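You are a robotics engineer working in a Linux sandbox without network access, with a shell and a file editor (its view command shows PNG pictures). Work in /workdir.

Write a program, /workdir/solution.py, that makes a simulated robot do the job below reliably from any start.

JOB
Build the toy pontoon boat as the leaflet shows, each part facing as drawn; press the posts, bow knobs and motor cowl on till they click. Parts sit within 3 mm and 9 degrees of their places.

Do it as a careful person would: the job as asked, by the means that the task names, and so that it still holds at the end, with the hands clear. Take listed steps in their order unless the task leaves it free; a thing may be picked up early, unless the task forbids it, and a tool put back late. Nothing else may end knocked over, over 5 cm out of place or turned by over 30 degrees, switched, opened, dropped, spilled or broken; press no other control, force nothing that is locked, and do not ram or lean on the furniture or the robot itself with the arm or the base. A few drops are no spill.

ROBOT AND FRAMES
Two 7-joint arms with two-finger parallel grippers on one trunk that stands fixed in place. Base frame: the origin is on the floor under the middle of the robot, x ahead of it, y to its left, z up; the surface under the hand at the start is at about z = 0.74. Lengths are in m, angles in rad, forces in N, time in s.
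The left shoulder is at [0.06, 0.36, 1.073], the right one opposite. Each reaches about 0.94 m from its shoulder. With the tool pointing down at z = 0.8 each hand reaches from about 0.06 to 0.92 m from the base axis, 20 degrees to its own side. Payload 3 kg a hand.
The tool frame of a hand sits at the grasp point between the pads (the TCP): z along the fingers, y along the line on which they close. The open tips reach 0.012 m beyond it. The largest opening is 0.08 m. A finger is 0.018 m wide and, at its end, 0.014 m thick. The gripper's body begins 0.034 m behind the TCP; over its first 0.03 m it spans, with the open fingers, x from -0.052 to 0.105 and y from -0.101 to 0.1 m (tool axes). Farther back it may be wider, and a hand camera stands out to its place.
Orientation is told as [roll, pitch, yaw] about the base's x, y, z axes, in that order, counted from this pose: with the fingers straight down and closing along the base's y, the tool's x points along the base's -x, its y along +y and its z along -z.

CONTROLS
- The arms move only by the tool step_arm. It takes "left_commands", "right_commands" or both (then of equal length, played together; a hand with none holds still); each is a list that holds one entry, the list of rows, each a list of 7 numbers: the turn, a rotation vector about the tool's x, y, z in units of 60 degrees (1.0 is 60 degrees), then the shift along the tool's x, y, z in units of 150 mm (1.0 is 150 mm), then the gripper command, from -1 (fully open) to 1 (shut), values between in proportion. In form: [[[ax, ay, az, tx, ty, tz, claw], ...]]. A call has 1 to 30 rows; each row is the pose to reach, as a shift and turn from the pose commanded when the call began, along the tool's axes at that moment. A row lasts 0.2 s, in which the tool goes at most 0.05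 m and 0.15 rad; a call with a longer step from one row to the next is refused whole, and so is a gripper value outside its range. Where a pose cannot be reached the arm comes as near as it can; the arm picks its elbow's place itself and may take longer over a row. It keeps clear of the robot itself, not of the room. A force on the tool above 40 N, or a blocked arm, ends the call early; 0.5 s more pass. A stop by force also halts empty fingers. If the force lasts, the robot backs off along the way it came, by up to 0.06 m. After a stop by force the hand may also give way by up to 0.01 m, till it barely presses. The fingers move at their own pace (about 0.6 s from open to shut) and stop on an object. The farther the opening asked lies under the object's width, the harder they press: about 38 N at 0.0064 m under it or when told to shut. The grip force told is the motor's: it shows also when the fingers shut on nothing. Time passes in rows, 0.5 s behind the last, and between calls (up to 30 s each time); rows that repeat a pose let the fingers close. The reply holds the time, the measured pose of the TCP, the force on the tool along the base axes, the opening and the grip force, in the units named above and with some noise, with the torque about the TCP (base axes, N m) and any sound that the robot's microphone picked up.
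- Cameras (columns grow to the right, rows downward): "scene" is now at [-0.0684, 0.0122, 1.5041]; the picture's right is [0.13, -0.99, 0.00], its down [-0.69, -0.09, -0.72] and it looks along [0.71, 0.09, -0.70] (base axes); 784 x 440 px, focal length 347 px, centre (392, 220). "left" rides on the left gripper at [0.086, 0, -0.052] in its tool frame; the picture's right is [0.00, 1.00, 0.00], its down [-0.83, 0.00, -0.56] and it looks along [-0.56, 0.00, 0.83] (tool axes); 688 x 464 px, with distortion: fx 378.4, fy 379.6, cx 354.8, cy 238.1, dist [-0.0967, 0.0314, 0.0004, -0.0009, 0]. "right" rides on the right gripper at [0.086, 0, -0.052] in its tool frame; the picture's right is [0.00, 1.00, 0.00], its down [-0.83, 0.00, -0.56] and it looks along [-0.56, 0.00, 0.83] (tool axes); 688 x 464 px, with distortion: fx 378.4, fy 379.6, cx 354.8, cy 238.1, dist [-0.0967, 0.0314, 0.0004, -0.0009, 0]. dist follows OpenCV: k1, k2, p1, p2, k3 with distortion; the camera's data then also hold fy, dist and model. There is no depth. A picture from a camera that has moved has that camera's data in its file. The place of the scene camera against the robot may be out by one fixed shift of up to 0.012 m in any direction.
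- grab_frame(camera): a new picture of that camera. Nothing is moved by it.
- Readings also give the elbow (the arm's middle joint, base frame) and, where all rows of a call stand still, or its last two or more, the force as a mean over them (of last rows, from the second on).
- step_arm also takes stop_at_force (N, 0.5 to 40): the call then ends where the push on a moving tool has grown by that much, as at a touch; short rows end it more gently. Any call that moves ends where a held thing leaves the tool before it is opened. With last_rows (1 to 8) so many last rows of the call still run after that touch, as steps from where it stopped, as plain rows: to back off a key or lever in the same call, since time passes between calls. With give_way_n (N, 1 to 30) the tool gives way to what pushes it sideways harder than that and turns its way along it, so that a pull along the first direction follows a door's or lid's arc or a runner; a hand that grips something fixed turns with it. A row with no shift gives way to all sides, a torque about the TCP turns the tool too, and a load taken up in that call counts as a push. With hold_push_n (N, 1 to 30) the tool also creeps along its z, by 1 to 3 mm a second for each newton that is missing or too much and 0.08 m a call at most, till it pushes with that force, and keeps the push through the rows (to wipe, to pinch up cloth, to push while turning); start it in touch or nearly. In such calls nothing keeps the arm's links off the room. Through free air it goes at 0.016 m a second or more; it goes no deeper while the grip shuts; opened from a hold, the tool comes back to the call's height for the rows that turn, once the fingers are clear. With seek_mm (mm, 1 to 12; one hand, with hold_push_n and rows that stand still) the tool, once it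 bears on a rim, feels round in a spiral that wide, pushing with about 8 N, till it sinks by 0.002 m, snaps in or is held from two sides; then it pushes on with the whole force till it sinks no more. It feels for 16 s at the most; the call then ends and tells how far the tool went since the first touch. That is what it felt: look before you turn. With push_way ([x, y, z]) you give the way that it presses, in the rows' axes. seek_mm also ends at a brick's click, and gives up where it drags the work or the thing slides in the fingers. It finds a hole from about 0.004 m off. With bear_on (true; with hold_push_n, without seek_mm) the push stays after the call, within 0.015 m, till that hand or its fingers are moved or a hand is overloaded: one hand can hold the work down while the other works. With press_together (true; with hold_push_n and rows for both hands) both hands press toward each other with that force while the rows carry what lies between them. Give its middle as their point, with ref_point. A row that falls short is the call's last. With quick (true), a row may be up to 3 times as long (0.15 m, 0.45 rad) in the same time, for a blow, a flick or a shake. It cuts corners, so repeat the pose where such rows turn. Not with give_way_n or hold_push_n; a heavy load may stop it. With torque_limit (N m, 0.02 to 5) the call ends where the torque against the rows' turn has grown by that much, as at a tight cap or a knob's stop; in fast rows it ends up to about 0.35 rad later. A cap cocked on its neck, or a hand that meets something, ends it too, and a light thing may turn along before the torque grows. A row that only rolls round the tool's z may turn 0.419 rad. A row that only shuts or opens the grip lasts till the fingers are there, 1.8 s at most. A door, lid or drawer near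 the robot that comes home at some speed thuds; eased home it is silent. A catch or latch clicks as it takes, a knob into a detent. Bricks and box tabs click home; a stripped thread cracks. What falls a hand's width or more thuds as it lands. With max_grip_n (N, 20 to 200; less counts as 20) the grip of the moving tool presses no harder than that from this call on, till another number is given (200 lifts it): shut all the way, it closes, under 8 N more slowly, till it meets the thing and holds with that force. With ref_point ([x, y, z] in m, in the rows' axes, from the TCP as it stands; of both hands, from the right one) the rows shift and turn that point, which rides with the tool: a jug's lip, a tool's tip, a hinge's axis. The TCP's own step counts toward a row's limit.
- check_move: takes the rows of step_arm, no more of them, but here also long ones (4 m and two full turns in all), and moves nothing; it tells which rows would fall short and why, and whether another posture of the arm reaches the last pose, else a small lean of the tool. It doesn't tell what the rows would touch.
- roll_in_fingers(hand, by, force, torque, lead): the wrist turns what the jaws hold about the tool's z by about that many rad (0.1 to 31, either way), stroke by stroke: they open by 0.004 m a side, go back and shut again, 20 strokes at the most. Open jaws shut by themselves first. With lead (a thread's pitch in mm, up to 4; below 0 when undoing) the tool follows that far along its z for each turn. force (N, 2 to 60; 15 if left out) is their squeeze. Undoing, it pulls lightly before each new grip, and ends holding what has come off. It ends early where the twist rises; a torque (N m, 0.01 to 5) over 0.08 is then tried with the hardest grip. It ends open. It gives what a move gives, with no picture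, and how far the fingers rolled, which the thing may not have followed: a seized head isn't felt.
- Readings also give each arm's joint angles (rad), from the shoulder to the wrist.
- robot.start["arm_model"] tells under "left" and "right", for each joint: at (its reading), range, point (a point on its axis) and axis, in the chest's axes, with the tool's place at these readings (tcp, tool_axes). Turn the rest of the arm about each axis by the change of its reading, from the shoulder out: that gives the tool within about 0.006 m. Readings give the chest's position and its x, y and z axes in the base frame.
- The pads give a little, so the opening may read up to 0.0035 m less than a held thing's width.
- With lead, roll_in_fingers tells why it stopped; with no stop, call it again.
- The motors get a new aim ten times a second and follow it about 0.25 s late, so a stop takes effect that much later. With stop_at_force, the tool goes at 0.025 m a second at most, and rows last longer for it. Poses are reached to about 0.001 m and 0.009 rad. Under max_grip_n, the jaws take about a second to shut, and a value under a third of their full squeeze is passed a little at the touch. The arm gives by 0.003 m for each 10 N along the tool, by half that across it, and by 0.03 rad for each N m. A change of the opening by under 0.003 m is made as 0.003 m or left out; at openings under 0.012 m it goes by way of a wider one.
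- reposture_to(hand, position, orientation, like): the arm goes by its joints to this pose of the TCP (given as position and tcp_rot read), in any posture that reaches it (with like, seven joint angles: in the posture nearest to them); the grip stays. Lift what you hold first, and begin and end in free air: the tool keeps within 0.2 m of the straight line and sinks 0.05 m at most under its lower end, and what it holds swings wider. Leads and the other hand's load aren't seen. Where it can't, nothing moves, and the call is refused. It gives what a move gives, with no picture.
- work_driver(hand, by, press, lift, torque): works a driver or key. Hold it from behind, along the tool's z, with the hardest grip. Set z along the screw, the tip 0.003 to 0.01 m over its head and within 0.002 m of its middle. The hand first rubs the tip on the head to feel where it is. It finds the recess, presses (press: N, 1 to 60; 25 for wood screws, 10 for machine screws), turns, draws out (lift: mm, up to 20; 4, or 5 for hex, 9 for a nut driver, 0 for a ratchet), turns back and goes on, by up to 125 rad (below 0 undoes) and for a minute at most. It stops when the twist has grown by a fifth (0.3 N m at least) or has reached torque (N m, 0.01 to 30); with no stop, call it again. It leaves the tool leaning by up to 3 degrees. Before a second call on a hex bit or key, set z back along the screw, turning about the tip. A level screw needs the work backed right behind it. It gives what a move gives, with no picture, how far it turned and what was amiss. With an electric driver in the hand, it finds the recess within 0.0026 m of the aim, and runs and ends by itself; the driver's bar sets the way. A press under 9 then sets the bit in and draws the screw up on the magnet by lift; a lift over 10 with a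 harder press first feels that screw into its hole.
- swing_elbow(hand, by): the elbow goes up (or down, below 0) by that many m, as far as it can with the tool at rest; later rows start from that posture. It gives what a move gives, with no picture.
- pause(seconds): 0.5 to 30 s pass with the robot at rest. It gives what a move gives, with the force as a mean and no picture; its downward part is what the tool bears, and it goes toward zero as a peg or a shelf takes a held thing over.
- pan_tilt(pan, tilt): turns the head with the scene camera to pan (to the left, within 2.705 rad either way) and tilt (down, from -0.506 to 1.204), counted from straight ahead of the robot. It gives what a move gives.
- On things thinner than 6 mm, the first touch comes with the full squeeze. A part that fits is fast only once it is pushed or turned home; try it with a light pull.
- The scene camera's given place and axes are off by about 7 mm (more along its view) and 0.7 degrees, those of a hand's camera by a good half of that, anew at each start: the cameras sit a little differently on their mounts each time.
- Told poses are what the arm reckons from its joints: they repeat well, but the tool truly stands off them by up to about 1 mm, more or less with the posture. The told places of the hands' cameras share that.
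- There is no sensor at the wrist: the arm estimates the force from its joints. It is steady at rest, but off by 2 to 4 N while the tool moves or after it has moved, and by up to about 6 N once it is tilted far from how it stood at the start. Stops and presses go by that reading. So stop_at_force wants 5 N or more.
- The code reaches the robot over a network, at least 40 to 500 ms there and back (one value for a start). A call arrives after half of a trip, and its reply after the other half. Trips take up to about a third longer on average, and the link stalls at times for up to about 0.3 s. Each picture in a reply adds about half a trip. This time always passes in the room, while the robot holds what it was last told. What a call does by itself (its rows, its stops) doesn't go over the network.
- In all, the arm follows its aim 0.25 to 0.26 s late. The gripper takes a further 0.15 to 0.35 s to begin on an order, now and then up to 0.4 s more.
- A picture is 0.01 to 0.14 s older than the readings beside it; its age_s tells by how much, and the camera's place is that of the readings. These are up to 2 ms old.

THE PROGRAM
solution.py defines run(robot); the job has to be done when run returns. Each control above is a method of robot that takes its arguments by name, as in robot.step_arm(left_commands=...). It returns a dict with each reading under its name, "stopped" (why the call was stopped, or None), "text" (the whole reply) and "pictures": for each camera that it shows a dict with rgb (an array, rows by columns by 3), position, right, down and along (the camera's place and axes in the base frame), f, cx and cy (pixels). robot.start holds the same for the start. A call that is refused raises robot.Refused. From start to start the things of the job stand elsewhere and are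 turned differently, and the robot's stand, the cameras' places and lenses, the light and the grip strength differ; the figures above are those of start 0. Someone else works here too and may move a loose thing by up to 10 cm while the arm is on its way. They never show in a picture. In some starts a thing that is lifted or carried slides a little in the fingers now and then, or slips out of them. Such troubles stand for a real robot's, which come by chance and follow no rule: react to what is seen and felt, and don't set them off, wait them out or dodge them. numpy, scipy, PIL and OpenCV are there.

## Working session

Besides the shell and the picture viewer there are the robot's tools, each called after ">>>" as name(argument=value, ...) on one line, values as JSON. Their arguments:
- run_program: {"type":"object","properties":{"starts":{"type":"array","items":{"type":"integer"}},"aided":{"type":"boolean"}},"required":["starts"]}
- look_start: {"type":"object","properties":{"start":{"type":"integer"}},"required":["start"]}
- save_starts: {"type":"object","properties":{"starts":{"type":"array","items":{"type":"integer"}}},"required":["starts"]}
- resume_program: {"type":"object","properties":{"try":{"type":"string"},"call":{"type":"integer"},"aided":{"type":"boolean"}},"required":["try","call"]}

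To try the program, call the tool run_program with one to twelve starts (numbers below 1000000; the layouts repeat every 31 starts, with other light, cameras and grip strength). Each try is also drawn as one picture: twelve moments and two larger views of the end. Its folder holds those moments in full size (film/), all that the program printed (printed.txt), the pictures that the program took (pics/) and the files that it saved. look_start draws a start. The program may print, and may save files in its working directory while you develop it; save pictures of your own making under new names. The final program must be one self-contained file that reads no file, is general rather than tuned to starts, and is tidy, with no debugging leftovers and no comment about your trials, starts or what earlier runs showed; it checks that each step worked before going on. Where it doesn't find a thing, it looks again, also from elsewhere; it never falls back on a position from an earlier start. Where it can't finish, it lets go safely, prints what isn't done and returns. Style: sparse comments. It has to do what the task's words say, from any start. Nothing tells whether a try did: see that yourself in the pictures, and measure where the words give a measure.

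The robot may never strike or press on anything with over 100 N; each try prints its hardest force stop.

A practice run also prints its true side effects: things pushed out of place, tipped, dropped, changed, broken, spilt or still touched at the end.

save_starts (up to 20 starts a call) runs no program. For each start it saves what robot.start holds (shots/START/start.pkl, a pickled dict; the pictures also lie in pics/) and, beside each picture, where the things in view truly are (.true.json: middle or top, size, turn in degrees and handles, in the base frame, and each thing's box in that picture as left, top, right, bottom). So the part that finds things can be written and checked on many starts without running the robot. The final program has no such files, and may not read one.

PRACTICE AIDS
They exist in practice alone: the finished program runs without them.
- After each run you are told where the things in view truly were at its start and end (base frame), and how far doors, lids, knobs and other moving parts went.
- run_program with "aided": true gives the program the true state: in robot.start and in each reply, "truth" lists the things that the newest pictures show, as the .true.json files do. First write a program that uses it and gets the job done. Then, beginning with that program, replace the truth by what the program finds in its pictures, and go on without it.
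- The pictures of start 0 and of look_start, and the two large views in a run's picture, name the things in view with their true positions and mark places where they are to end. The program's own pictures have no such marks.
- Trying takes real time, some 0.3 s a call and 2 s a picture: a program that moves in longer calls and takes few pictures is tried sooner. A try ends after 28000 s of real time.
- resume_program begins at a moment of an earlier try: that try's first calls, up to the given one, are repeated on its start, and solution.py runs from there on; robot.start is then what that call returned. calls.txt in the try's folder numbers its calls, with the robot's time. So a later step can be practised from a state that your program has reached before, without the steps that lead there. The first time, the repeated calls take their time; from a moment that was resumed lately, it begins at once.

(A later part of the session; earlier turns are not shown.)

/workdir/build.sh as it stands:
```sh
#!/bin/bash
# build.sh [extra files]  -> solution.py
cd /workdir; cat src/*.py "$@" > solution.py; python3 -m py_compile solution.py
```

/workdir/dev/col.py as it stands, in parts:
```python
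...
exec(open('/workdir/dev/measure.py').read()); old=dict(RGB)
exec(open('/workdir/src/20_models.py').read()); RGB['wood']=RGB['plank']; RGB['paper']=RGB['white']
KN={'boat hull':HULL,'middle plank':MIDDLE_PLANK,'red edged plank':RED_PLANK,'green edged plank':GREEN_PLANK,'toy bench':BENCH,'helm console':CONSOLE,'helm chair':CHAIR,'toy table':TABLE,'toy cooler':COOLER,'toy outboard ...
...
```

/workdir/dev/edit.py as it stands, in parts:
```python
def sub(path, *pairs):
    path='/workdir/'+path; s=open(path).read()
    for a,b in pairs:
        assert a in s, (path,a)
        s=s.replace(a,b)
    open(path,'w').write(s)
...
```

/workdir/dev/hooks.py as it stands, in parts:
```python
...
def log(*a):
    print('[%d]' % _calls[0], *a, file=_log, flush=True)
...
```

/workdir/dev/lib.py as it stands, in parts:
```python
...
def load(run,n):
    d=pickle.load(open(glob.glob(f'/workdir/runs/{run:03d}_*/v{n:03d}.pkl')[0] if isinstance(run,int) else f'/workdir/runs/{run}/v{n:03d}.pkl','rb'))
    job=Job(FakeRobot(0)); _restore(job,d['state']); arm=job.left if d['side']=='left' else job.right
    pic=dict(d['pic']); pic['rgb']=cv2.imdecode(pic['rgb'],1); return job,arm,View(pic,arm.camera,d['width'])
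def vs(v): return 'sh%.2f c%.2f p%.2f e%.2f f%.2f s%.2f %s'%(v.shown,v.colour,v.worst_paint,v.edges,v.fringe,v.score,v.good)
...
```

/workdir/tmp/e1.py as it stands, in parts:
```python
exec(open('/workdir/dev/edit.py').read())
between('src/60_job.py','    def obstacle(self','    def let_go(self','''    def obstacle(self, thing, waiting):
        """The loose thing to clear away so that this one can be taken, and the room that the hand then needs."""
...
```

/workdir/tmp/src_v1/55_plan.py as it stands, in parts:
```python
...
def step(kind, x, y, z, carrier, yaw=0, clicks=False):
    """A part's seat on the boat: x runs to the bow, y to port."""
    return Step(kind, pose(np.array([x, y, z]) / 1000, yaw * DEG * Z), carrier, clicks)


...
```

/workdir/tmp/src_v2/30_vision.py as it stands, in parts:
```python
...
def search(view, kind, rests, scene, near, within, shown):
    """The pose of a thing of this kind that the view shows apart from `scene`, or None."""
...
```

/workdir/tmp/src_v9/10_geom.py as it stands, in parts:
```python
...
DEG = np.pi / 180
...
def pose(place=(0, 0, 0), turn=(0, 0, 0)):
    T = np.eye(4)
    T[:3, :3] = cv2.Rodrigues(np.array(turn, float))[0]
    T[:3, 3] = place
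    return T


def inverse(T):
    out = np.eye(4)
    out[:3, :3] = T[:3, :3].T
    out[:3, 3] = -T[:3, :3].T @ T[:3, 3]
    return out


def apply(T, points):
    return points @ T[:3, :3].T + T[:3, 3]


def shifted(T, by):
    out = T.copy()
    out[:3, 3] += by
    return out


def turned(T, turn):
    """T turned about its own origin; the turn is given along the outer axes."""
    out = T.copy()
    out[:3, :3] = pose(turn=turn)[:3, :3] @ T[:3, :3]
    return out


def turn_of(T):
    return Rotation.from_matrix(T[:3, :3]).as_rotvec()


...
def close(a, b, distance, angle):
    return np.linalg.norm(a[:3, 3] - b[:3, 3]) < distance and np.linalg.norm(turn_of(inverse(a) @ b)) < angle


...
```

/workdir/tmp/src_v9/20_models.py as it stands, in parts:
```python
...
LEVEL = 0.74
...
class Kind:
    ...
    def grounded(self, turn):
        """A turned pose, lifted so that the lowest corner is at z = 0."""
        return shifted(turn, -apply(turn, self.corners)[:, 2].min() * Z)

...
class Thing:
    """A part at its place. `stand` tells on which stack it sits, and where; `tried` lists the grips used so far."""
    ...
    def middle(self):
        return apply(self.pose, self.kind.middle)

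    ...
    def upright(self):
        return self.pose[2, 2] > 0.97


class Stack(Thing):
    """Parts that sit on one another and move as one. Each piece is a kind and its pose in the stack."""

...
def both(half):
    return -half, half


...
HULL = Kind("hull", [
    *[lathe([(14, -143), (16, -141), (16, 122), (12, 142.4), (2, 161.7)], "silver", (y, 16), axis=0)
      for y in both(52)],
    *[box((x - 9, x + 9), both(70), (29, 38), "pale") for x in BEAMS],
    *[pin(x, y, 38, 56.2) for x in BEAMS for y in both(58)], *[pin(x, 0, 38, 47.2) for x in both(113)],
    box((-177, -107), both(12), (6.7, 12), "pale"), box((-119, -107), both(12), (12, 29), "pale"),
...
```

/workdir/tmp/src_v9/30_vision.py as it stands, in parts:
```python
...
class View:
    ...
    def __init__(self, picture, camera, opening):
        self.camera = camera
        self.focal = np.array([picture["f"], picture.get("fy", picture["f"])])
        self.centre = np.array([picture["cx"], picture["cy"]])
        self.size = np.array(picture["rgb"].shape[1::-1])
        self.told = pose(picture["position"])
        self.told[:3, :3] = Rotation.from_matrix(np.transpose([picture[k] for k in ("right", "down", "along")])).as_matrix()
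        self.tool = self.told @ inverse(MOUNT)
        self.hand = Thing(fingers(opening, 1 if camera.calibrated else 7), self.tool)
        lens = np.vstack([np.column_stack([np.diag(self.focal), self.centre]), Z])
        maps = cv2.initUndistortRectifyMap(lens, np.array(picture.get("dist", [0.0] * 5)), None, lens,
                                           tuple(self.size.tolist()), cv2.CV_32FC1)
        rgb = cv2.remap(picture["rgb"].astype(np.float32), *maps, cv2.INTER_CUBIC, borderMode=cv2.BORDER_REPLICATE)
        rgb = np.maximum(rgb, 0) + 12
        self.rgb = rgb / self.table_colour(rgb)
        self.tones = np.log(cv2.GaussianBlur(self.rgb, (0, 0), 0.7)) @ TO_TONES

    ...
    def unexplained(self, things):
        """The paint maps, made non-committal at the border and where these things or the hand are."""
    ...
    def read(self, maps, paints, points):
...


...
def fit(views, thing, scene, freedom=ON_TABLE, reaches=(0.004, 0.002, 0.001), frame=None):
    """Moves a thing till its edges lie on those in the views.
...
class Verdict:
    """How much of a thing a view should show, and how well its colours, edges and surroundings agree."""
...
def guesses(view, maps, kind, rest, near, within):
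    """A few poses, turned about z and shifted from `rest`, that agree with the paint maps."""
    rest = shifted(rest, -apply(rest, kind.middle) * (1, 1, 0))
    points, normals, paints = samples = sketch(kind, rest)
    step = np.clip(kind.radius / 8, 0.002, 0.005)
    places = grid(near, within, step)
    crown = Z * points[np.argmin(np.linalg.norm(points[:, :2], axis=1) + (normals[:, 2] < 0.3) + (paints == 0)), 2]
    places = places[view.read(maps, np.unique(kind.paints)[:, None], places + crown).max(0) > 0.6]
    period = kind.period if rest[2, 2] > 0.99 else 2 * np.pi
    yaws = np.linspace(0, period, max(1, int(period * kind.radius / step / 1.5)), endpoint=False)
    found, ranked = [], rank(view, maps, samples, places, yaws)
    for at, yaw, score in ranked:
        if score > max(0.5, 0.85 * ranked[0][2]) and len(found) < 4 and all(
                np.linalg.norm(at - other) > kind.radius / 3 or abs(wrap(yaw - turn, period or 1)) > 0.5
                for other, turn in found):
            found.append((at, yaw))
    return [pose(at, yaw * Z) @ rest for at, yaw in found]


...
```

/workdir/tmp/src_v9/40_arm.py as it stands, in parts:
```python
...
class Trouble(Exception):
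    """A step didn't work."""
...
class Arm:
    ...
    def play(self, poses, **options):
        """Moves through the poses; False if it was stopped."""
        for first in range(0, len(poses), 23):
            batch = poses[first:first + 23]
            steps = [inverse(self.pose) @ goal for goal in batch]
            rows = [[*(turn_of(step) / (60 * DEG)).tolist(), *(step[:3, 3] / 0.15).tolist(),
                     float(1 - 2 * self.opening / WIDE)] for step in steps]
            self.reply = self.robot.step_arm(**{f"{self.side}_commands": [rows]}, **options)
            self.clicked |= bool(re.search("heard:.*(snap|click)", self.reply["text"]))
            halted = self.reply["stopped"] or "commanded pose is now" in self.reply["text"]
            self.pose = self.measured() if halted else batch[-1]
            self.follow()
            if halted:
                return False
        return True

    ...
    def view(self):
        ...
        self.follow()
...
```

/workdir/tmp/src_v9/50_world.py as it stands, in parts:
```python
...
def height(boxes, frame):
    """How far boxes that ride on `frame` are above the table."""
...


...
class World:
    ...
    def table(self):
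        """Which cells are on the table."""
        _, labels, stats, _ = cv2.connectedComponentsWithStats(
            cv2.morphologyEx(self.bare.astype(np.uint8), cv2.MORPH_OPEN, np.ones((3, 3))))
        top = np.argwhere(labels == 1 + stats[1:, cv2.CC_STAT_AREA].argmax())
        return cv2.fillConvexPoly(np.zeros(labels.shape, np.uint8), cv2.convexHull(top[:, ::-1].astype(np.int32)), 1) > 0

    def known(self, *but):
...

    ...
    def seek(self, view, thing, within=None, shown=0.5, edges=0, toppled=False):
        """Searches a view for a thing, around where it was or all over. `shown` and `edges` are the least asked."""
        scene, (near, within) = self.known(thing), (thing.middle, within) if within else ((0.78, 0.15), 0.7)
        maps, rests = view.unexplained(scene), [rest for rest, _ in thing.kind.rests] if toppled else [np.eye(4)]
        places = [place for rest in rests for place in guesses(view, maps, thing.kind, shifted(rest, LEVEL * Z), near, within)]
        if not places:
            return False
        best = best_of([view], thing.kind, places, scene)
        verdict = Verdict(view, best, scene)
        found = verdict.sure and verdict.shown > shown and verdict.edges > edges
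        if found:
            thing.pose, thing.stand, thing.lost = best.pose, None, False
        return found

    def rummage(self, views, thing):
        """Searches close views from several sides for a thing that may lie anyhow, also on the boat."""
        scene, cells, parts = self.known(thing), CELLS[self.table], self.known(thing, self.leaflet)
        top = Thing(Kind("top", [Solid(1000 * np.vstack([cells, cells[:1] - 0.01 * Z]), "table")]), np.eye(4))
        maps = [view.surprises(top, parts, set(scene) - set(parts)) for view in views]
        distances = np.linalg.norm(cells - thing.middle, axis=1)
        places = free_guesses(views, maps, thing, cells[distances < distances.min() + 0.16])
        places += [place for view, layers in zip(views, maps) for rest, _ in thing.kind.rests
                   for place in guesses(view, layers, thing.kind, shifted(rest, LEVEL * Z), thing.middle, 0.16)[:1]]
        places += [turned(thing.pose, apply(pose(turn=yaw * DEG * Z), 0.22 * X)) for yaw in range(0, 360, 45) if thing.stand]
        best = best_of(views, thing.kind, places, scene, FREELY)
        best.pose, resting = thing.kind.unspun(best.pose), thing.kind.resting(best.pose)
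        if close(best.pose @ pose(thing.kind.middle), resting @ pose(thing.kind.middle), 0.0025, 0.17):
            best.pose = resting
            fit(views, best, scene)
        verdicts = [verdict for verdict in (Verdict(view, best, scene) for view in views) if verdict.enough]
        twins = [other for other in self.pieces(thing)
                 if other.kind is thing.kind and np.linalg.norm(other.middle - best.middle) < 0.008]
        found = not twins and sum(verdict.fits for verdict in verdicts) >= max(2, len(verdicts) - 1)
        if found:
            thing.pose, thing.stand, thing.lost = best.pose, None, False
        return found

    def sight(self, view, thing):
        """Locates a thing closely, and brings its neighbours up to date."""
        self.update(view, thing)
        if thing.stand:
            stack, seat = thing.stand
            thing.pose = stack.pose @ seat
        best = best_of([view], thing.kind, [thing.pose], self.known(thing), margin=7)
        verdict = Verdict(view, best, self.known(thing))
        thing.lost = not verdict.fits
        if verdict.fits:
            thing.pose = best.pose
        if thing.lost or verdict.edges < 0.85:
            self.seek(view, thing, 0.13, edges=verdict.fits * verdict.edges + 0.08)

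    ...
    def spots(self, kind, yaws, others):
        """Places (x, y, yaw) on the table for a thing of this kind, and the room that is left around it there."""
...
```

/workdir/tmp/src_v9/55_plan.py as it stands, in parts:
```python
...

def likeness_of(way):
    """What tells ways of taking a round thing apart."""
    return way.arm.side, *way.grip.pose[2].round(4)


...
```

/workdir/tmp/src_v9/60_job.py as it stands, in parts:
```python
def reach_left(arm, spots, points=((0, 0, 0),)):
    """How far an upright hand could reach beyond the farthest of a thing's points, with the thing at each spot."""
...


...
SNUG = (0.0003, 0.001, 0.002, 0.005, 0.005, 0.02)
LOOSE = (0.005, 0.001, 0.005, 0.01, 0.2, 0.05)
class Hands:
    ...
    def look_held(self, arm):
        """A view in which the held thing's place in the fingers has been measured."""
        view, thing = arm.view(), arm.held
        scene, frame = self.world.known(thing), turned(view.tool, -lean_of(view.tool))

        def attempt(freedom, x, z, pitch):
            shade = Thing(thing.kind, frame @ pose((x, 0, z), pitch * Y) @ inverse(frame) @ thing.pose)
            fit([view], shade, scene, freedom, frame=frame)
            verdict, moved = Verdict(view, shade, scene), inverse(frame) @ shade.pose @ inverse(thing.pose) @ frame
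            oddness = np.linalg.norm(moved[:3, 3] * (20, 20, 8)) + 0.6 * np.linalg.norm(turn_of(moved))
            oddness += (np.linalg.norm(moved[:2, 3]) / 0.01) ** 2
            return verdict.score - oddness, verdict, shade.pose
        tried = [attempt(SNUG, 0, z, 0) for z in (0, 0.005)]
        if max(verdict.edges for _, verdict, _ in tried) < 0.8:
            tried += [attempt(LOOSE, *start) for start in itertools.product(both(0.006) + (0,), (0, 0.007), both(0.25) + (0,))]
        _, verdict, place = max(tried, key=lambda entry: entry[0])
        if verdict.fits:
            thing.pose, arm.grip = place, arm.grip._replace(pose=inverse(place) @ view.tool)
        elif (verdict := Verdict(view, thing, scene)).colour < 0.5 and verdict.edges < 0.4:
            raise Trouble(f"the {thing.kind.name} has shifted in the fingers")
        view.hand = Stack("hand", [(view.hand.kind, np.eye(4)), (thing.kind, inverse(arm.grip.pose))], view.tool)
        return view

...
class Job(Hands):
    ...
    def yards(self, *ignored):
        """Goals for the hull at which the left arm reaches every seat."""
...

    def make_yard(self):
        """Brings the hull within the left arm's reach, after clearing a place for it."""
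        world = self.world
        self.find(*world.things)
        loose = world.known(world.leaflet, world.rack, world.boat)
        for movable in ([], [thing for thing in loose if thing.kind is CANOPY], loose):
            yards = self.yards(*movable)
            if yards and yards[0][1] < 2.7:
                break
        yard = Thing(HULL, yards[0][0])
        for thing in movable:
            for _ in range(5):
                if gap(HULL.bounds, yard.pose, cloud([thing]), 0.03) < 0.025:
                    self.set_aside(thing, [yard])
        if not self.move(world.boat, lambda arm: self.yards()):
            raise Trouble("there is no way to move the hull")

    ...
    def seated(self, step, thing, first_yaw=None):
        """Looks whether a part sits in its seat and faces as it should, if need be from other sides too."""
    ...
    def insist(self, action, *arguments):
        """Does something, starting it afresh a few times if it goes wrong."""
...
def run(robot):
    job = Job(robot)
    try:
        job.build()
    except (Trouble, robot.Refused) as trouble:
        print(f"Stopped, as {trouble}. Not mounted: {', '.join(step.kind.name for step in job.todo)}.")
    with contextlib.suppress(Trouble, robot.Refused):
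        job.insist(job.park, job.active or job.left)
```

View /workdir/tmp/m.png

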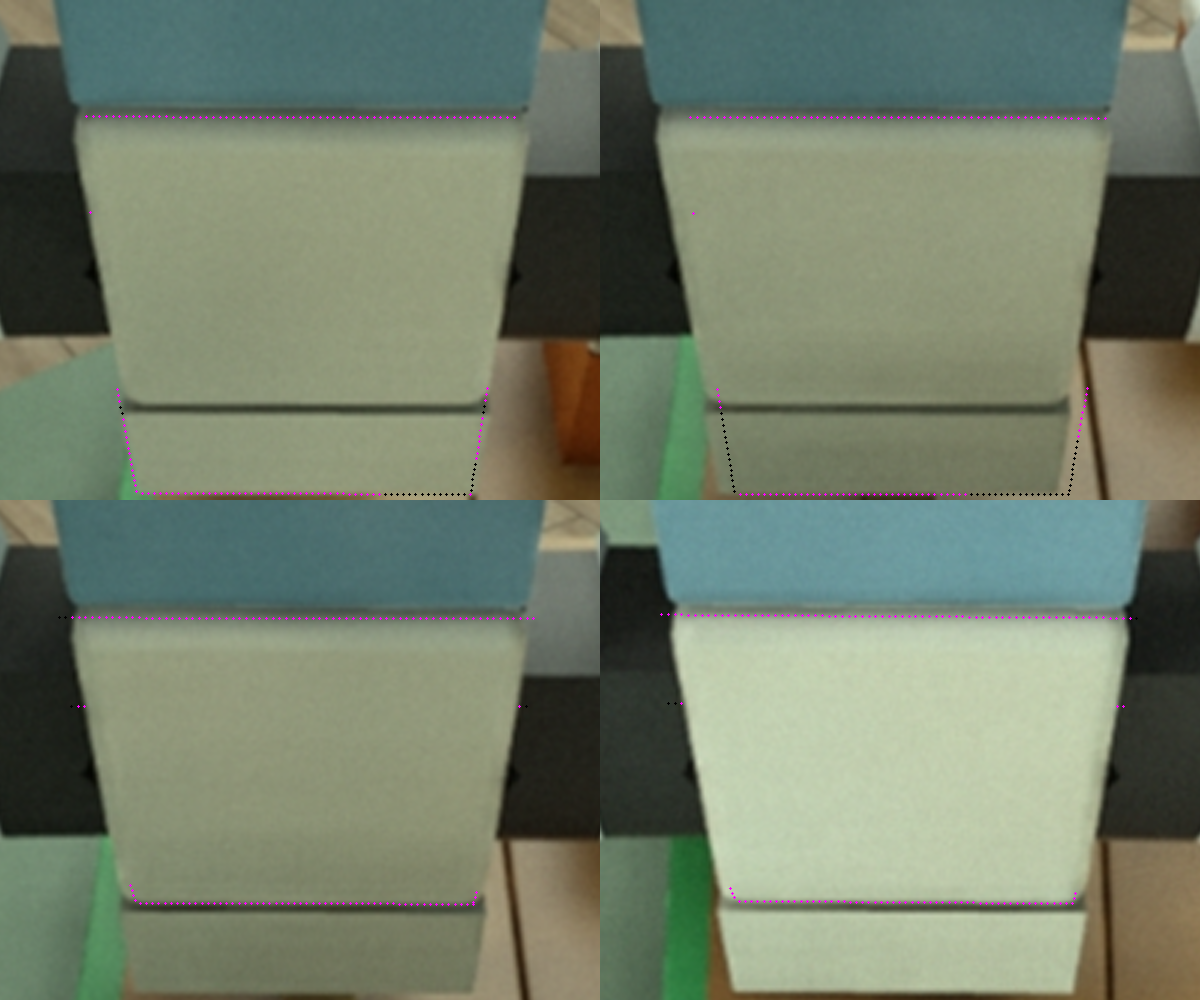

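```bash
cd /workdir && cat dev/edit.py && cat > tmp/e.py <<'E'
exec(open('/workdir/dev/edit.py').read())
sub('60_job', '''        def attempt(freedom, x, z, pitch):
            shade = Thing(thing.kind, frame @ pose((x, 0, z), pitch * Y) @ inverse(frame) @ thing.pose)
            fit([view], shade, scene, freedom, frame=frame)
''', '''        def attempt(freedom, x=0, z=0, pitch=0, **options):
            shade = Thing(thing.kind, frame @ pose((x, 0, z), pitch * Y) @ inverse(frame) @ thing.pose)
            fit([view], shade, scene, freedom, frame=frame, **options)
''')
sub('60_job', '''        tried = [attempt(SNUG, 0, z, 0) for z in (0, 0.005)]
        if max(verdict.edges for _, verdict, _ in tried) < 0.8:
            tried += [attempt(LOOSE, *start) for start in itertools.product(both(0.006) + (0,), (0, 0.007), both(0.25) + (0,))]
''', '''        tried = [attempt(SNUG, reaches=(0.0007, 0.0007)), attempt(SNUG), attempt(SNUG, z=0.005)]
        if max(verdict.edges for _, verdict, _ in tried) < 0.8:
            starts = itertools.product((-0.006, 0, 0.006), (0, 0.007), (-0.25, 0, 0.25))
            tried += [attempt(LOOSE, *start) for start in starts]
''')
E
python3 tmp/e.py; cat > dev/t_heldreg.py <<'E'
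# t_heldreg.py GLOB : replays every look_held of the runs and prints those that differ from the log
exec(open('/workdir/dev/lib.py').read())
import os
tot=0
for d in sorted(glob.glob('/workdir/runs/'+sys.argv[1])):
    run=os.path.basename(d); n=None
    for l in open(d+'/log.txt'):
        m=re.search(r'\] view (\d+)',l)
        if m: n=int(m.group(1))
        m=re.search(r'in hand moved \[(.*?)\] \[(.*?)\] (.*)',l)
        if m:
            old=np.array((m.group(1)+' '+m.group(2)).split(),float)
            job,arm,v=load(run,n); arm.view=lambda:v; t=arm.held; t.pose=v.tool@inverse(arm.grip.pose); g=arm.grip.pose; hand=v.hand; tot+=1
            try:
                job.look_held(arm); dd=inverse(arm.grip.pose)@g; new=np.r_[dd[:3,3]*1e3,turn_of(dd)/DEG]; v.hand=hand
                if abs(new-old)[:3].max()>.35 or abs(new-old)[3:].max()>1.2: print(run,n,t.kind.name,'old',old.round(1),m.group(3),'| new',new.round(1),vs(Verdict(v,t,job.world.known(t))),flush=True)
            except Trouble as e: print(run,n,'TROUBLE',e,flush=True)
print(tot)
E
(timeout 560 python3 dev/t_heldreg.py '037_start6*' > tmp/h1.txt 2>&1 &  timeout 560 python3 dev/t_heldreg.py '037_start[^6]*' > tmp/h2.txt 2>&1; wait); cat tmp/h1.txt tmp/h2.txt | cut -c1-230; ls -d runs/037*
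```

```text
def sub(path, *pairs):
    path='/workdir/'+path; s=open(path).read()
    for a,b in pairs:
        assert a in s, (path,a)
        s=s.replace(a,b)
    open(path,'w').write(s)
def between(path,a,b,new):
    path='/workdir/'+path; s=open(path).read(); i=s.index(a); k=s.index(b,i) if b else len(s)
    open(path,'w').write(s[:i]+new+s[k:])
112
112
runs/037_start39
runs/037_start41
runs/037_start42
runs/037_start64
runs/037_start68
runs/037_start70
runs/037_start72
runs/037_start76
runs/037_start77
runs/037_start79
runs/037_start80
runs/037_start81Traceback (most recent call last):
  File "/workdir/tmp/e.py", line 2, in <module>
    sub('60_job', '''        def attempt(freedom, x, z, pitch):
    ~~~^^^^^^^^^^^^^^^^^^^^^^^^^^^^^^^^^^^^^^^^^^^^^^^^^^^^^^^^
                shade = Thing(thing.kind, frame @ pose((x, 0, z), pitch * Y) @ inverse(frame) @ thing.pose)
                ^^^^^^^^^^^^^^^^^^^^^^^^^^^^^^^^^^^^^^^^^^^^^^^^^^^^^^^^^^^^^^^^^^^^^^^^^^^^^^^^^^^^^^^^^^^
    ...<3 lines>...
                fit([view], shade, scene, freedom, frame=frame, **options)
                ^^^^^^^^^^^^^^^^^^^^^^^^^^^^^^^^^^^^^^^^^^^^^^^^^^^^^^^^^^
    ''')
    ^^^^
  File "<string>", line 2, in sub
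FileNotFoundError: [Errno 2] No such file or directory: '/workdir/60_job'
```

```bash
cd /workdir && cat > tmp/e.py <<'E'
exec(open('/workdir/dev/edit.py').read())
sub('src/60_job.py', ('''        def attempt(freedom, x, z, pitch):
            shade = Thing(thing.kind, frame @ pose((x, 0, z), pitch * Y) @ inverse(frame) @ thing.pose)
            fit([view], shade, scene, freedom, frame=frame)
''', '''        def attempt(freedom, x=0, z=0, pitch=0, **options):
            shade = Thing(thing.kind, frame @ pose((x, 0, z), pitch * Y) @ inverse(frame) @ thing.pose)
            fit([view], shade, scene, freedom, frame=frame, **options)
'''), ('''        tried = [attempt(SNUG, 0, z, 0) for z in (0, 0.005)]
        if max(verdict.edges for _, verdict, _ in tried) < 0.8:
            tried += [attempt(LOOSE, *start) for start in itertools.product(both(0.006) + (0,), (0, 0.007), both(0.25) + (0,))]
''', '''        tried = [attempt(SNUG, reaches=(0.0007, 0.0007)), attempt(SNUG), attempt(SNUG, z=0.005)]
        if max(verdict.edges for _, verdict, _ in tried) < 0.8:
            starts = itertools.product((-0.006, 0, 0.006), (0, 0.007), (-0.25, 0, 0.25))
            tried += [attempt(LOOSE, *start) for start in starts]
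'''))
E
python3 tmp/e.py; (timeout 560 python3 dev/t_heldreg.py '037_start[346]*' > tmp/h1.txt 2>&1 &  timeout 560 python3 dev/t_heldreg.py '037_start[78]*' > tmp/h2.txt 2>&1; wait); cat tmp/h1.txt tmp/h2.txt | cut -c1-230
```

```text
037_start64 107 helm console old [ 0.  -1.5 -0.   0.  -0.  -0. ] sh0.81 c0.71 p0.49 e0.69 f0.35 | new [-0.  0.  0.  0. -0. -0.] sh0.81 c0.72 p0.48 e0.78 f0.46 s1.73 False
037_start64 109 helm console old [-0.  -1.7  0.   0.1 -0.   0.1] sh0.81 c0.68 p0.48 e0.68 f0.33 | new [-0.   0.2  0.1  0.  -0.   0.1] sh0.81 c0.71 p0.49 e0.77 f0.41 s1.68 False
037_start64 111 helm console old [-0.  -1.4  0.   0.1 -0.  -0.1] sh0.81 c0.71 p0.44 e0.68 f0.28 | new [-0.   0.2  0.1  0.   0.  -0.1] sh0.81 c0.73 p0.47 e0.74 f0.38 s1.66 False
037_start64 113 helm console old [ 0.  -1.3  0.   0.  -0.   0.1] sh0.80 c0.71 p0.45 e0.69 f0.40 | new [-0.   0.2  0.   0.   0.   0.1] sh0.81 c0.72 p0.47 e0.77 f0.51 s1.75 True
037_start64 115 helm console old [-0.1 -1.6  0.1  0.1 -0.1 -0.1] sh0.80 c0.67 p0.48 e0.69 f0.44 | new [-0.1  0.2  0.1  0.  -0.1 -0.2] sh0.80 c0.68 p0.47 e0.76 f0.46 s1.67 False
037_start64 117 helm console old [  3.2  -0.   -7.4   0.  -20.8  -0.2] sh0.70 c0.66 p0.41 e0.94 f0.47 | new [-0.1  0.1  0.1  0.  -0.   0. ] sh0.80 c0.68 p0.46 e0.78 f0.50 s1.71 False
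037_start68 122 post old [-0.2  0.4  1.1  0.2 -0.5 -0. ] sh0.77 c0.94 p0.76 e0.90 f0.49 | new [-0.1  0.4 -0.4  0.2 -0.  -0. ] sh0.74 c0.98 p0.93 e0.90 f0.51 s2.14 True
275
037_start70 17 canopy old [-0.4 -0.1 -0.1  0.2 -0.3 -0. ] sh0.66 c0.92 p0.69 e0.77 f0.13 | new [ 0.2 -0.   0.   0.2 -0.2 -0. ] sh0.67 c0.91 p0.69 e0.89 f0.57 s2.09 True
037_start70 93 helm console old [-0.4  0.1  0.7  0.1 -0.5 -0.2] sh0.58 c0.93 p0.58 e0.90 f1.00 | new [ 0.1  0.1 -0.  -0.   0.1  0. ] sh0.55 c1.00 p1.00 e0.85 f1.00 s2.34 True
037_start72 139 post old [-0.1  0.   0.4  0.  -0.1 -0. ] sh0.66 c0.96 p0.96 e0.97 f0.88 | new [ 0.1  0.  -0.1  0.   0.  -0. ] sh0.65 c0.95 p0.96 e0.97 f0.88 s2.37 True
037_start77 85 helm console old [ 0.1  0.4  0.3  0.2  0.2 -0.3] sh0.68 c0.93 p0.51 e0.95 f0.94 | new [ 0.4  0.3 -0.   0.1 -0.  -0. ] sh0.67 c0.93 p0.71 e0.96 f0.91 s2.35 True
037_start77 109 motor cowl old [-0.3  0.4  0.7 -0.   0.1  0. ] sh0.97 c0.83 p0.83 e0.90 f0.75 | new [0.3 0.4 0.1 0.  0.  0. ] sh0.98 c0.82 p0.82 e0.88 f0.83 s2.11 True
037_start77 117 post old [ 0.5  0.  -0.2  0.   0.1 -0. ] sh0.79 c0.84 p0.57 e0.76 f0.49 | new [ 0.1  0.  -0.  -0.   0.1  0. ] sh0.80 c0.84 p0.56 e0.75 f0.50 s1.85 True
037_start79 48 cooler old [ 0.7  0.  -0.   0.1  1.   0.2] sh0.92 c0.98 p0.98 e0.81 f1.00 | new [-0.1  0.1  0.2 -0.  -0.1 -0. ] sh0.92 c0.99 p0.98 e0.99 f1.00 s2.47 True
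037_start79 124 post old [ 0.1 -0.1  1.4 -0.1  0.1 -0. ] sh0.65 c0.87 p0.87 e0.85 f0.31 | new [ 0.1 -0.1 -0.2 -0.1  0.1 -0. ] sh0.64 c0.89 p0.89 e0.91 f0.26 s1.94 False
037_start81 122 motor cowl old [-0.2 -0.2  2.6  0.  -0.   0. ] sh0.98 c0.70 p0.71 e0.85 f0.64 | new [ 0.2 -0.2  2.2  0.  -0.1  0. ] sh0.98 c0.71 p0.71 e0.84 f0.70 s1.89 True
037_start81 138 post old [-0.2 -0.2  1.1  0.1 -0.3  0. ] sh0.74 c0.77 p0.35 e0.84 f0.82 | new [-0.1 -0.2 -0.8  0.  -0.   0. ] sh0.66 c0.83 p0.84 e0.97 f0.80 s2.21 True
369
```

```bash
cd /workdir && cp -r src tmp/src_v10 && awk 'length>120{print FILENAME":"FNR": "length": "$0}' src/*.py; ./build.sh; python3 - <<'E'
import ast,re,collections
s=open('/workdir/solution.py').read(); t=ast.parse(s)
names=collections.Counter(re.findall(r'[A-Za-z_]\w*',s))
for n in ast.walk(t):
    if isinstance(n,(ast.FunctionDef,ast.ClassDef)) and names[n.name]<2: print('unused',n.name)
    if isinstance(n,ast.Assign):
        for x in ast.walk(n.targets[0]):
            k=getattr(x,'id',None) or getattr(x,'attr',None)
            if k and names[k]<2: print('unused var',k)
    if isinstance(n,ast.FunctionDef):
        body=ast.unparse(n)
        for a in n.args.args:
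            if len(re.findall(r'\b'+a.arg+r'\b',body))<2 and a.arg!='self': print('unused arg',n.name,a.arg)
E
python3 -m pyflakes solution.py 2>&1 | head; grep -n "#" solution.py | cut -c1-140
```

```text
src/30_vision.py:12: 121: CELLS = np.stack(np.meshgrid(np.arange(0.4, 1.15, CELL), np.arange(-0.65, 1.0, CELL), LEVEL, indexing="ij"), -1)[:, :, 0]
src/30_vision.py:91: 124:         self.told[:3, :3] = Rotation.from_matrix(np.transpose([picture[k] for k in ("right", "down", "along")])).as_matrix()
src/30_vision.py:178: 125:         """Like `unexplained`, also beyond the table's top; what doesn't look like the parts counts even in front of them."""
src/30_vision.py:443: 122:         slid = [Thing(kind, best.pose @ pose(side * by * X)) for by in np.arange(0.007, 0.052, 0.004) for side in both(1)]
src/40_arm.py:43: 123:         self.wrist_range = np.sort(-np.sign(np.dot(model["axis"][6], model["tool_axes"][2])) * np.array(model["range"][6]))
src/50_world.py:46: 121:         return cv2.fillConvexPoly(np.zeros(labels.shape, np.uint8), cv2.convexHull(top[:, ::-1].astype(np.int32)), 1) > 0
src/50_world.py:53: 124:         return [piece for thing in self.known(*but) for piece in (thing.members() if isinstance(thing, Stack) else [thing])]
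src/50_world.py:76: 127:         places = [place for rest in rests for place in guesses(view, maps, thing.kind, shifted(rest, LEVEL * Z), near, within)]
src/50_world.py:95: 125:         places += [turned(thing.pose, apply(pose(turn=yaw * DEG * Z), 0.22 * X)) for yaw in range(0, 360, 45) if thing.stand]
src/55_plan.py:107: 125:     return [(shifted(thing.kind.grounded(turned(rest, tilt * axis)), drop * Z), 3 * (1 - rest[2, 2]) + 6 * tilt + 250 * drop)
src/55_plan.py:121: 121:     return abs(tool[2, 1]) < 0.65 and tool[2, 2] < 0.02 and height(body, tool) > 0.004 and height(fingers, tool) > 0.0005
src/60_job.py:204: 122:         costs += 3 * np.linalg.norm(spots[:, :2] - thing.middle[:2], axis=1) + 1.5 * (reach_left(self.left, spots) < 0.02)
src/60_job.py:357: 125:         return not step.clicks and any(close(seat, thing.pose, 0.003, 0.3) for seat in seats) and self.seated(step, thing, 0)
unused run
python3.13: No module named pyflakes
22:# ---------------------------------------------------------------- poses and solids
130:# ---------------------------------------------------------------- the parts
134:# Against the table's colour: log brightness of a lit top, log red/green, log blue/green.
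317:# ---------------------------------------------------------------- seeing
780:# ---------------------------------------------------------------- the arms
947:# ---------------------------------------------------------------- what stands where
1116:# ---------------------------------------------------------------- the leaflet's steps, and how the parts are held
1149:# The TCP's place, the tool's yaw (None for any), the width there, and how far the hand may slide and rise.
1320:# ---------------------------------------------------------------- handling things
1322:SURVEY = {  # place of the TCP, yaw and forward lean in degrees
1587:# ---------------------------------------------------------------- the job
```

```bash
cd /workdir && cat > tmp/e.py <<'E'
exec(open('/workdir/dev/edit.py').read())
sub('src/30_vision.py',
('''CELLS = np.stack(np.meshgrid(np.arange(0.4, 1.15, CELL), np.arange(-0.65, 1.0, CELL), LEVEL, indexing="ij"), -1)[:, :, 0]
''','''CELLS = np.stack(np.broadcast_arrays(np.arange(0.4, 1.15, CELL)[:, None], np.arange(-0.65, 1.0, CELL), LEVEL), -1)
'''),
('''        self.told = pose(picture["position"])
        self.told[:3, :3] = Rotation.from_matrix(np.transpose([picture[k] for k in ("right", "down", "along")])).as_matrix()
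''','''        self.told = pose(picture["position"])
        axes = np.transpose([picture[name] for name in ("right", "down", "along")])
        self.told[:3, :3] = Rotation.from_matrix(axes).as_matrix()
'''),
('''"""Like `unexplained`, also beyond the table's top; what doesn't look like the parts counts even in front of them."""''',
 '''"""Like `unexplained`, also beyond the table's top; odd colours in front of the parts still count."""'''),
('''        slid = [Thing(kind, best.pose @ pose(side * by * X)) for by in np.arange(0.007, 0.052, 0.004) for side in both(1)]
''','''        slid = [Thing(kind, best.pose @ pose(by * X)) for far in np.arange(0.007, 0.052, 0.004) for by in both(far)]
'''))
sub('src/40_arm.py',
('''        self.wrist_range = np.sort(-np.sign(np.dot(model["axis"][6], model["tool_axes"][2])) * np.array(model["range"][6]))
''','''        sense = -np.sign(np.dot(model["axis"][6], model["tool_axes"][2]))
        self.wrist_range = np.sort(sense * np.array(model["range"][6]))
'''),
('''            self.reply = self.robot.step_arm(**{f"{self.side}_commands": [rows]}, **options)
''','''            try:
                self.reply = self.robot.step_arm(**{f"{self.side}_commands": [rows]}, **options)
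            except self.robot.Refused as refusal:
                raise Trouble(f"a move is refused ({refusal})") from refusal
'''))
sub('src/50_world.py',
('''        top = np.argwhere(labels == 1 + stats[1:, cv2.CC_STAT_AREA].argmax())
        return cv2.fillConvexPoly(np.zeros(labels.shape, np.uint8), cv2.convexHull(top[:, ::-1].astype(np.int32)), 1) > 0
''','''        top = np.argwhere(labels == 1 + stats[1:, cv2.CC_STAT_AREA].argmax())[:, ::-1].astype(np.int32)
        return cv2.fillConvexPoly(np.zeros(labels.shape, np.uint8), cv2.convexHull(top), 1) > 0
'''),
('''        return [piece for thing in self.known(*but) for piece in (thing.members() if isinstance(thing, Stack) else [thing])]
''','''        return [piece for thing in self.known(*but) for piece in thing.members()]
'''),
('''        maps, rests = view.unexplained(scene), [rest for rest, _ in thing.kind.rests] if toppled else [np.eye(4)]
        places = [place for rest in rests for place in guesses(view, maps, thing.kind, shifted(rest, LEVEL * Z), near, within)]
''','''        maps, rests = view.unexplained(scene), [rest for rest, _ in thing.kind.rests] if toppled else [np.eye(4)]
        places = [place for rest in rests for place in guesses(view, maps, thing.kind, rest, near, within)]
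'''),
('''guesses(view, layers, thing.kind, shifted(rest, LEVEL * Z), thing.middle, 0.16)[:1]]''','''guesses(view, layers, thing.kind, rest, thing.middle, 0.16)[:1]]'''),
('''        places += [turned(thing.pose, apply(pose(turn=yaw * DEG * Z), 0.22 * X)) for yaw in range(0, 360, 45) if thing.stand]
''','''        if thing.stand:
            places += [turned(thing.pose, apply(pose(turn=yaw * DEG * Z), 0.22 * X)) for yaw in range(0, 360, 45)]
'''))
sub('src/30_vision.py',
('''    """A few poses, turned about z and shifted from `rest`, that agree with the paint maps."""
    rest = shifted(rest, -apply(rest, kind.middle) * (1, 1, 0))
''','''    """A few poses on the table, turned about z and shifted from `rest`, that agree with the paint maps."""
    rest = shifted(rest, LEVEL * Z - apply(rest, kind.middle) * (1, 1, 0))
'''))
sub('src/20_models.py',
('''        return self.pose[2, 2] > 0.97
''','''        return self.pose[2, 2] > 0.97

    def members(self):
        return [self]
'''))
sub('src/55_plan.py',
('''    return [(shifted(thing.kind.grounded(turned(rest, tilt * axis)), drop * Z), 3 * (1 - rest[2, 2]) + 6 * tilt + 250 * drop)
''','''    return [(shifted(thing.kind.grounded(turned(rest, tilt * axis)), drop * Z),
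             3 * (1 - rest[2, 2]) + 6 * tilt + 250 * drop)
'''),
('''    return abs(tool[2, 1]) < 0.65 and tool[2, 2] < 0.02 and height(body, tool) > 0.004 and height(fingers, tool) > 0.0005
''','''    from_above = abs(tool[2, 1]) < 0.65 and tool[2, 2] < 0.02
    return from_above and height(body, tool) > 0.004 and height(fingers, tool) > 0.0005
'''),
('likeness_of','manner_of'))
sub('src/60_job.py',
('''        costs += 3 * np.linalg.norm(spots[:, :2] - thing.middle[:2], axis=1) + 1.5 * (reach_left(self.left, spots) < 0.02)
''','''        costs += 3 * np.linalg.norm(spots[:, :2] - thing.middle[:2], axis=1)
        costs += 1.5 * (spare_reach(self.left, spots) < 0.02)
'''),
('reach_left','spare_reach'),
('''        return not step.clicks and any(close(seat, thing.pose, 0.003, 0.3) for seat in seats) and self.seated(step, thing, 0)
''','''        near = any(close(seat, thing.pose, 0.003, 0.3) for seat in seats)
        return near and not step.clicks and self.seated(step, thing, 0)
'''),
('''                break
        yard = Thing(HULL, yards[0][0])
''','''                break
        if not yards:
            raise Trouble("there is no place to build on")
        yard = Thing(HULL, yards[0][0])
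'''),
('''    except (Trouble, robot.Refused) as trouble:
        print(f"Stopped, as {trouble}. Not mounted: {', '.join(step.kind.name for step in job.todo)}.")
    with contextlib.suppress(Trouble, robot.Refused):
        job.insist(job.park, job.active or job.left)
''','''    except Exception as trouble:
        print(f"Stopped: {trouble}. Not mounted: {', '.join(step.kind.name for step in job.todo)}.")
    try:
        job.insist(job.park, job.active or job.left)
    except Trouble as trouble:
        print(f"The hand is not clear of the work: {trouble}.")
'''))
E
python3 tmp/e.py; awk 'length>120{print FILENAME":"FNR": "length": "$0}' src/*.py; grep -n "guesses(\|reach_left\|likeness_of" src/*.py dev/hooks.py; ./build.sh; python3 - <<'E'
import numpy as np
CELL=.005;LEVEL=.74
a=np.stack(np.meshgrid(np.arange(0.4, 1.15, CELL), np.arange(-0.65, 1.0, CELL), LEVEL, indexing="ij"), -1)[:, :, 0]
b=np.stack(np.broadcast_arrays(np.arange(0.4, 1.15, CELL)[:, None], np.arange(-0.65, 1.0, CELL), LEVEL), -1)
print(a.shape,b.shape,np.array_equal(a,b))
E
cat dev/t_survey.py
```

```text
src/30_vision.py:373:def guesses(view, maps, kind, rest, near, within):
src/30_vision.py:392:def free_guesses(views, maps, thing, ground):
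src/50_world.py:76:        places = [place for rest in rests for place in guesses(view, maps, thing.kind, rest, near, within)]
src/50_world.py:92:        places = free_guesses(views, maps, thing, cells[distances < distances.min() + 0.16])
src/50_world.py:94:                   for place in guesses(view, layers, thing.kind, rest, thing.middle, 0.16)[:1]]
(150, 330, 3) (150, 330, 3) True
# t_survey.py RUN: replays the survey of a run
exec(open('/workdir/dev/lib.py').read())
for run in sys.argv[1:]:
    job=Job(FakeRobot(0)); w=job.world; t0=time.time()
    for n in range(1,15):
        d=pickle.load(open(f'runs/{run}/v{n:03d}.pkl','rb')); arm=job.left if d['side']=='left' else job.right
        pic=dict(d['pic']); pic['rgb']=cv2.imdecode(pic['rgb'],1); w.take_in(View(pic,arm.camera,d['width']))
    print(run,len(w.known()),[t.kind.name for t in w.things if t.lost or t.pose is None],[(len(a.camera.traces),np.median(a.camera.hues,0).round(2),(a.camera.error[:3,3]*1e3).round(1)) for a in job.arms],'%.0fs'%(time.time()-t0))
```

```bash
cd /workdir && timeout 300 python3 dev/t_survey.py 037_start80 && ./build.sh dev/hooks.py && cp -r src tmp/src_v11
```

```text
037_start80 17 ['cooler'] [(36, array([-0.19, -0.13], dtype=float32), array([ 2.8, -5.8, -4.3])), (52, array([-0.19, -0.14], dtype=float32), array([-1. , -0.9,  4.1]))] 37s
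```

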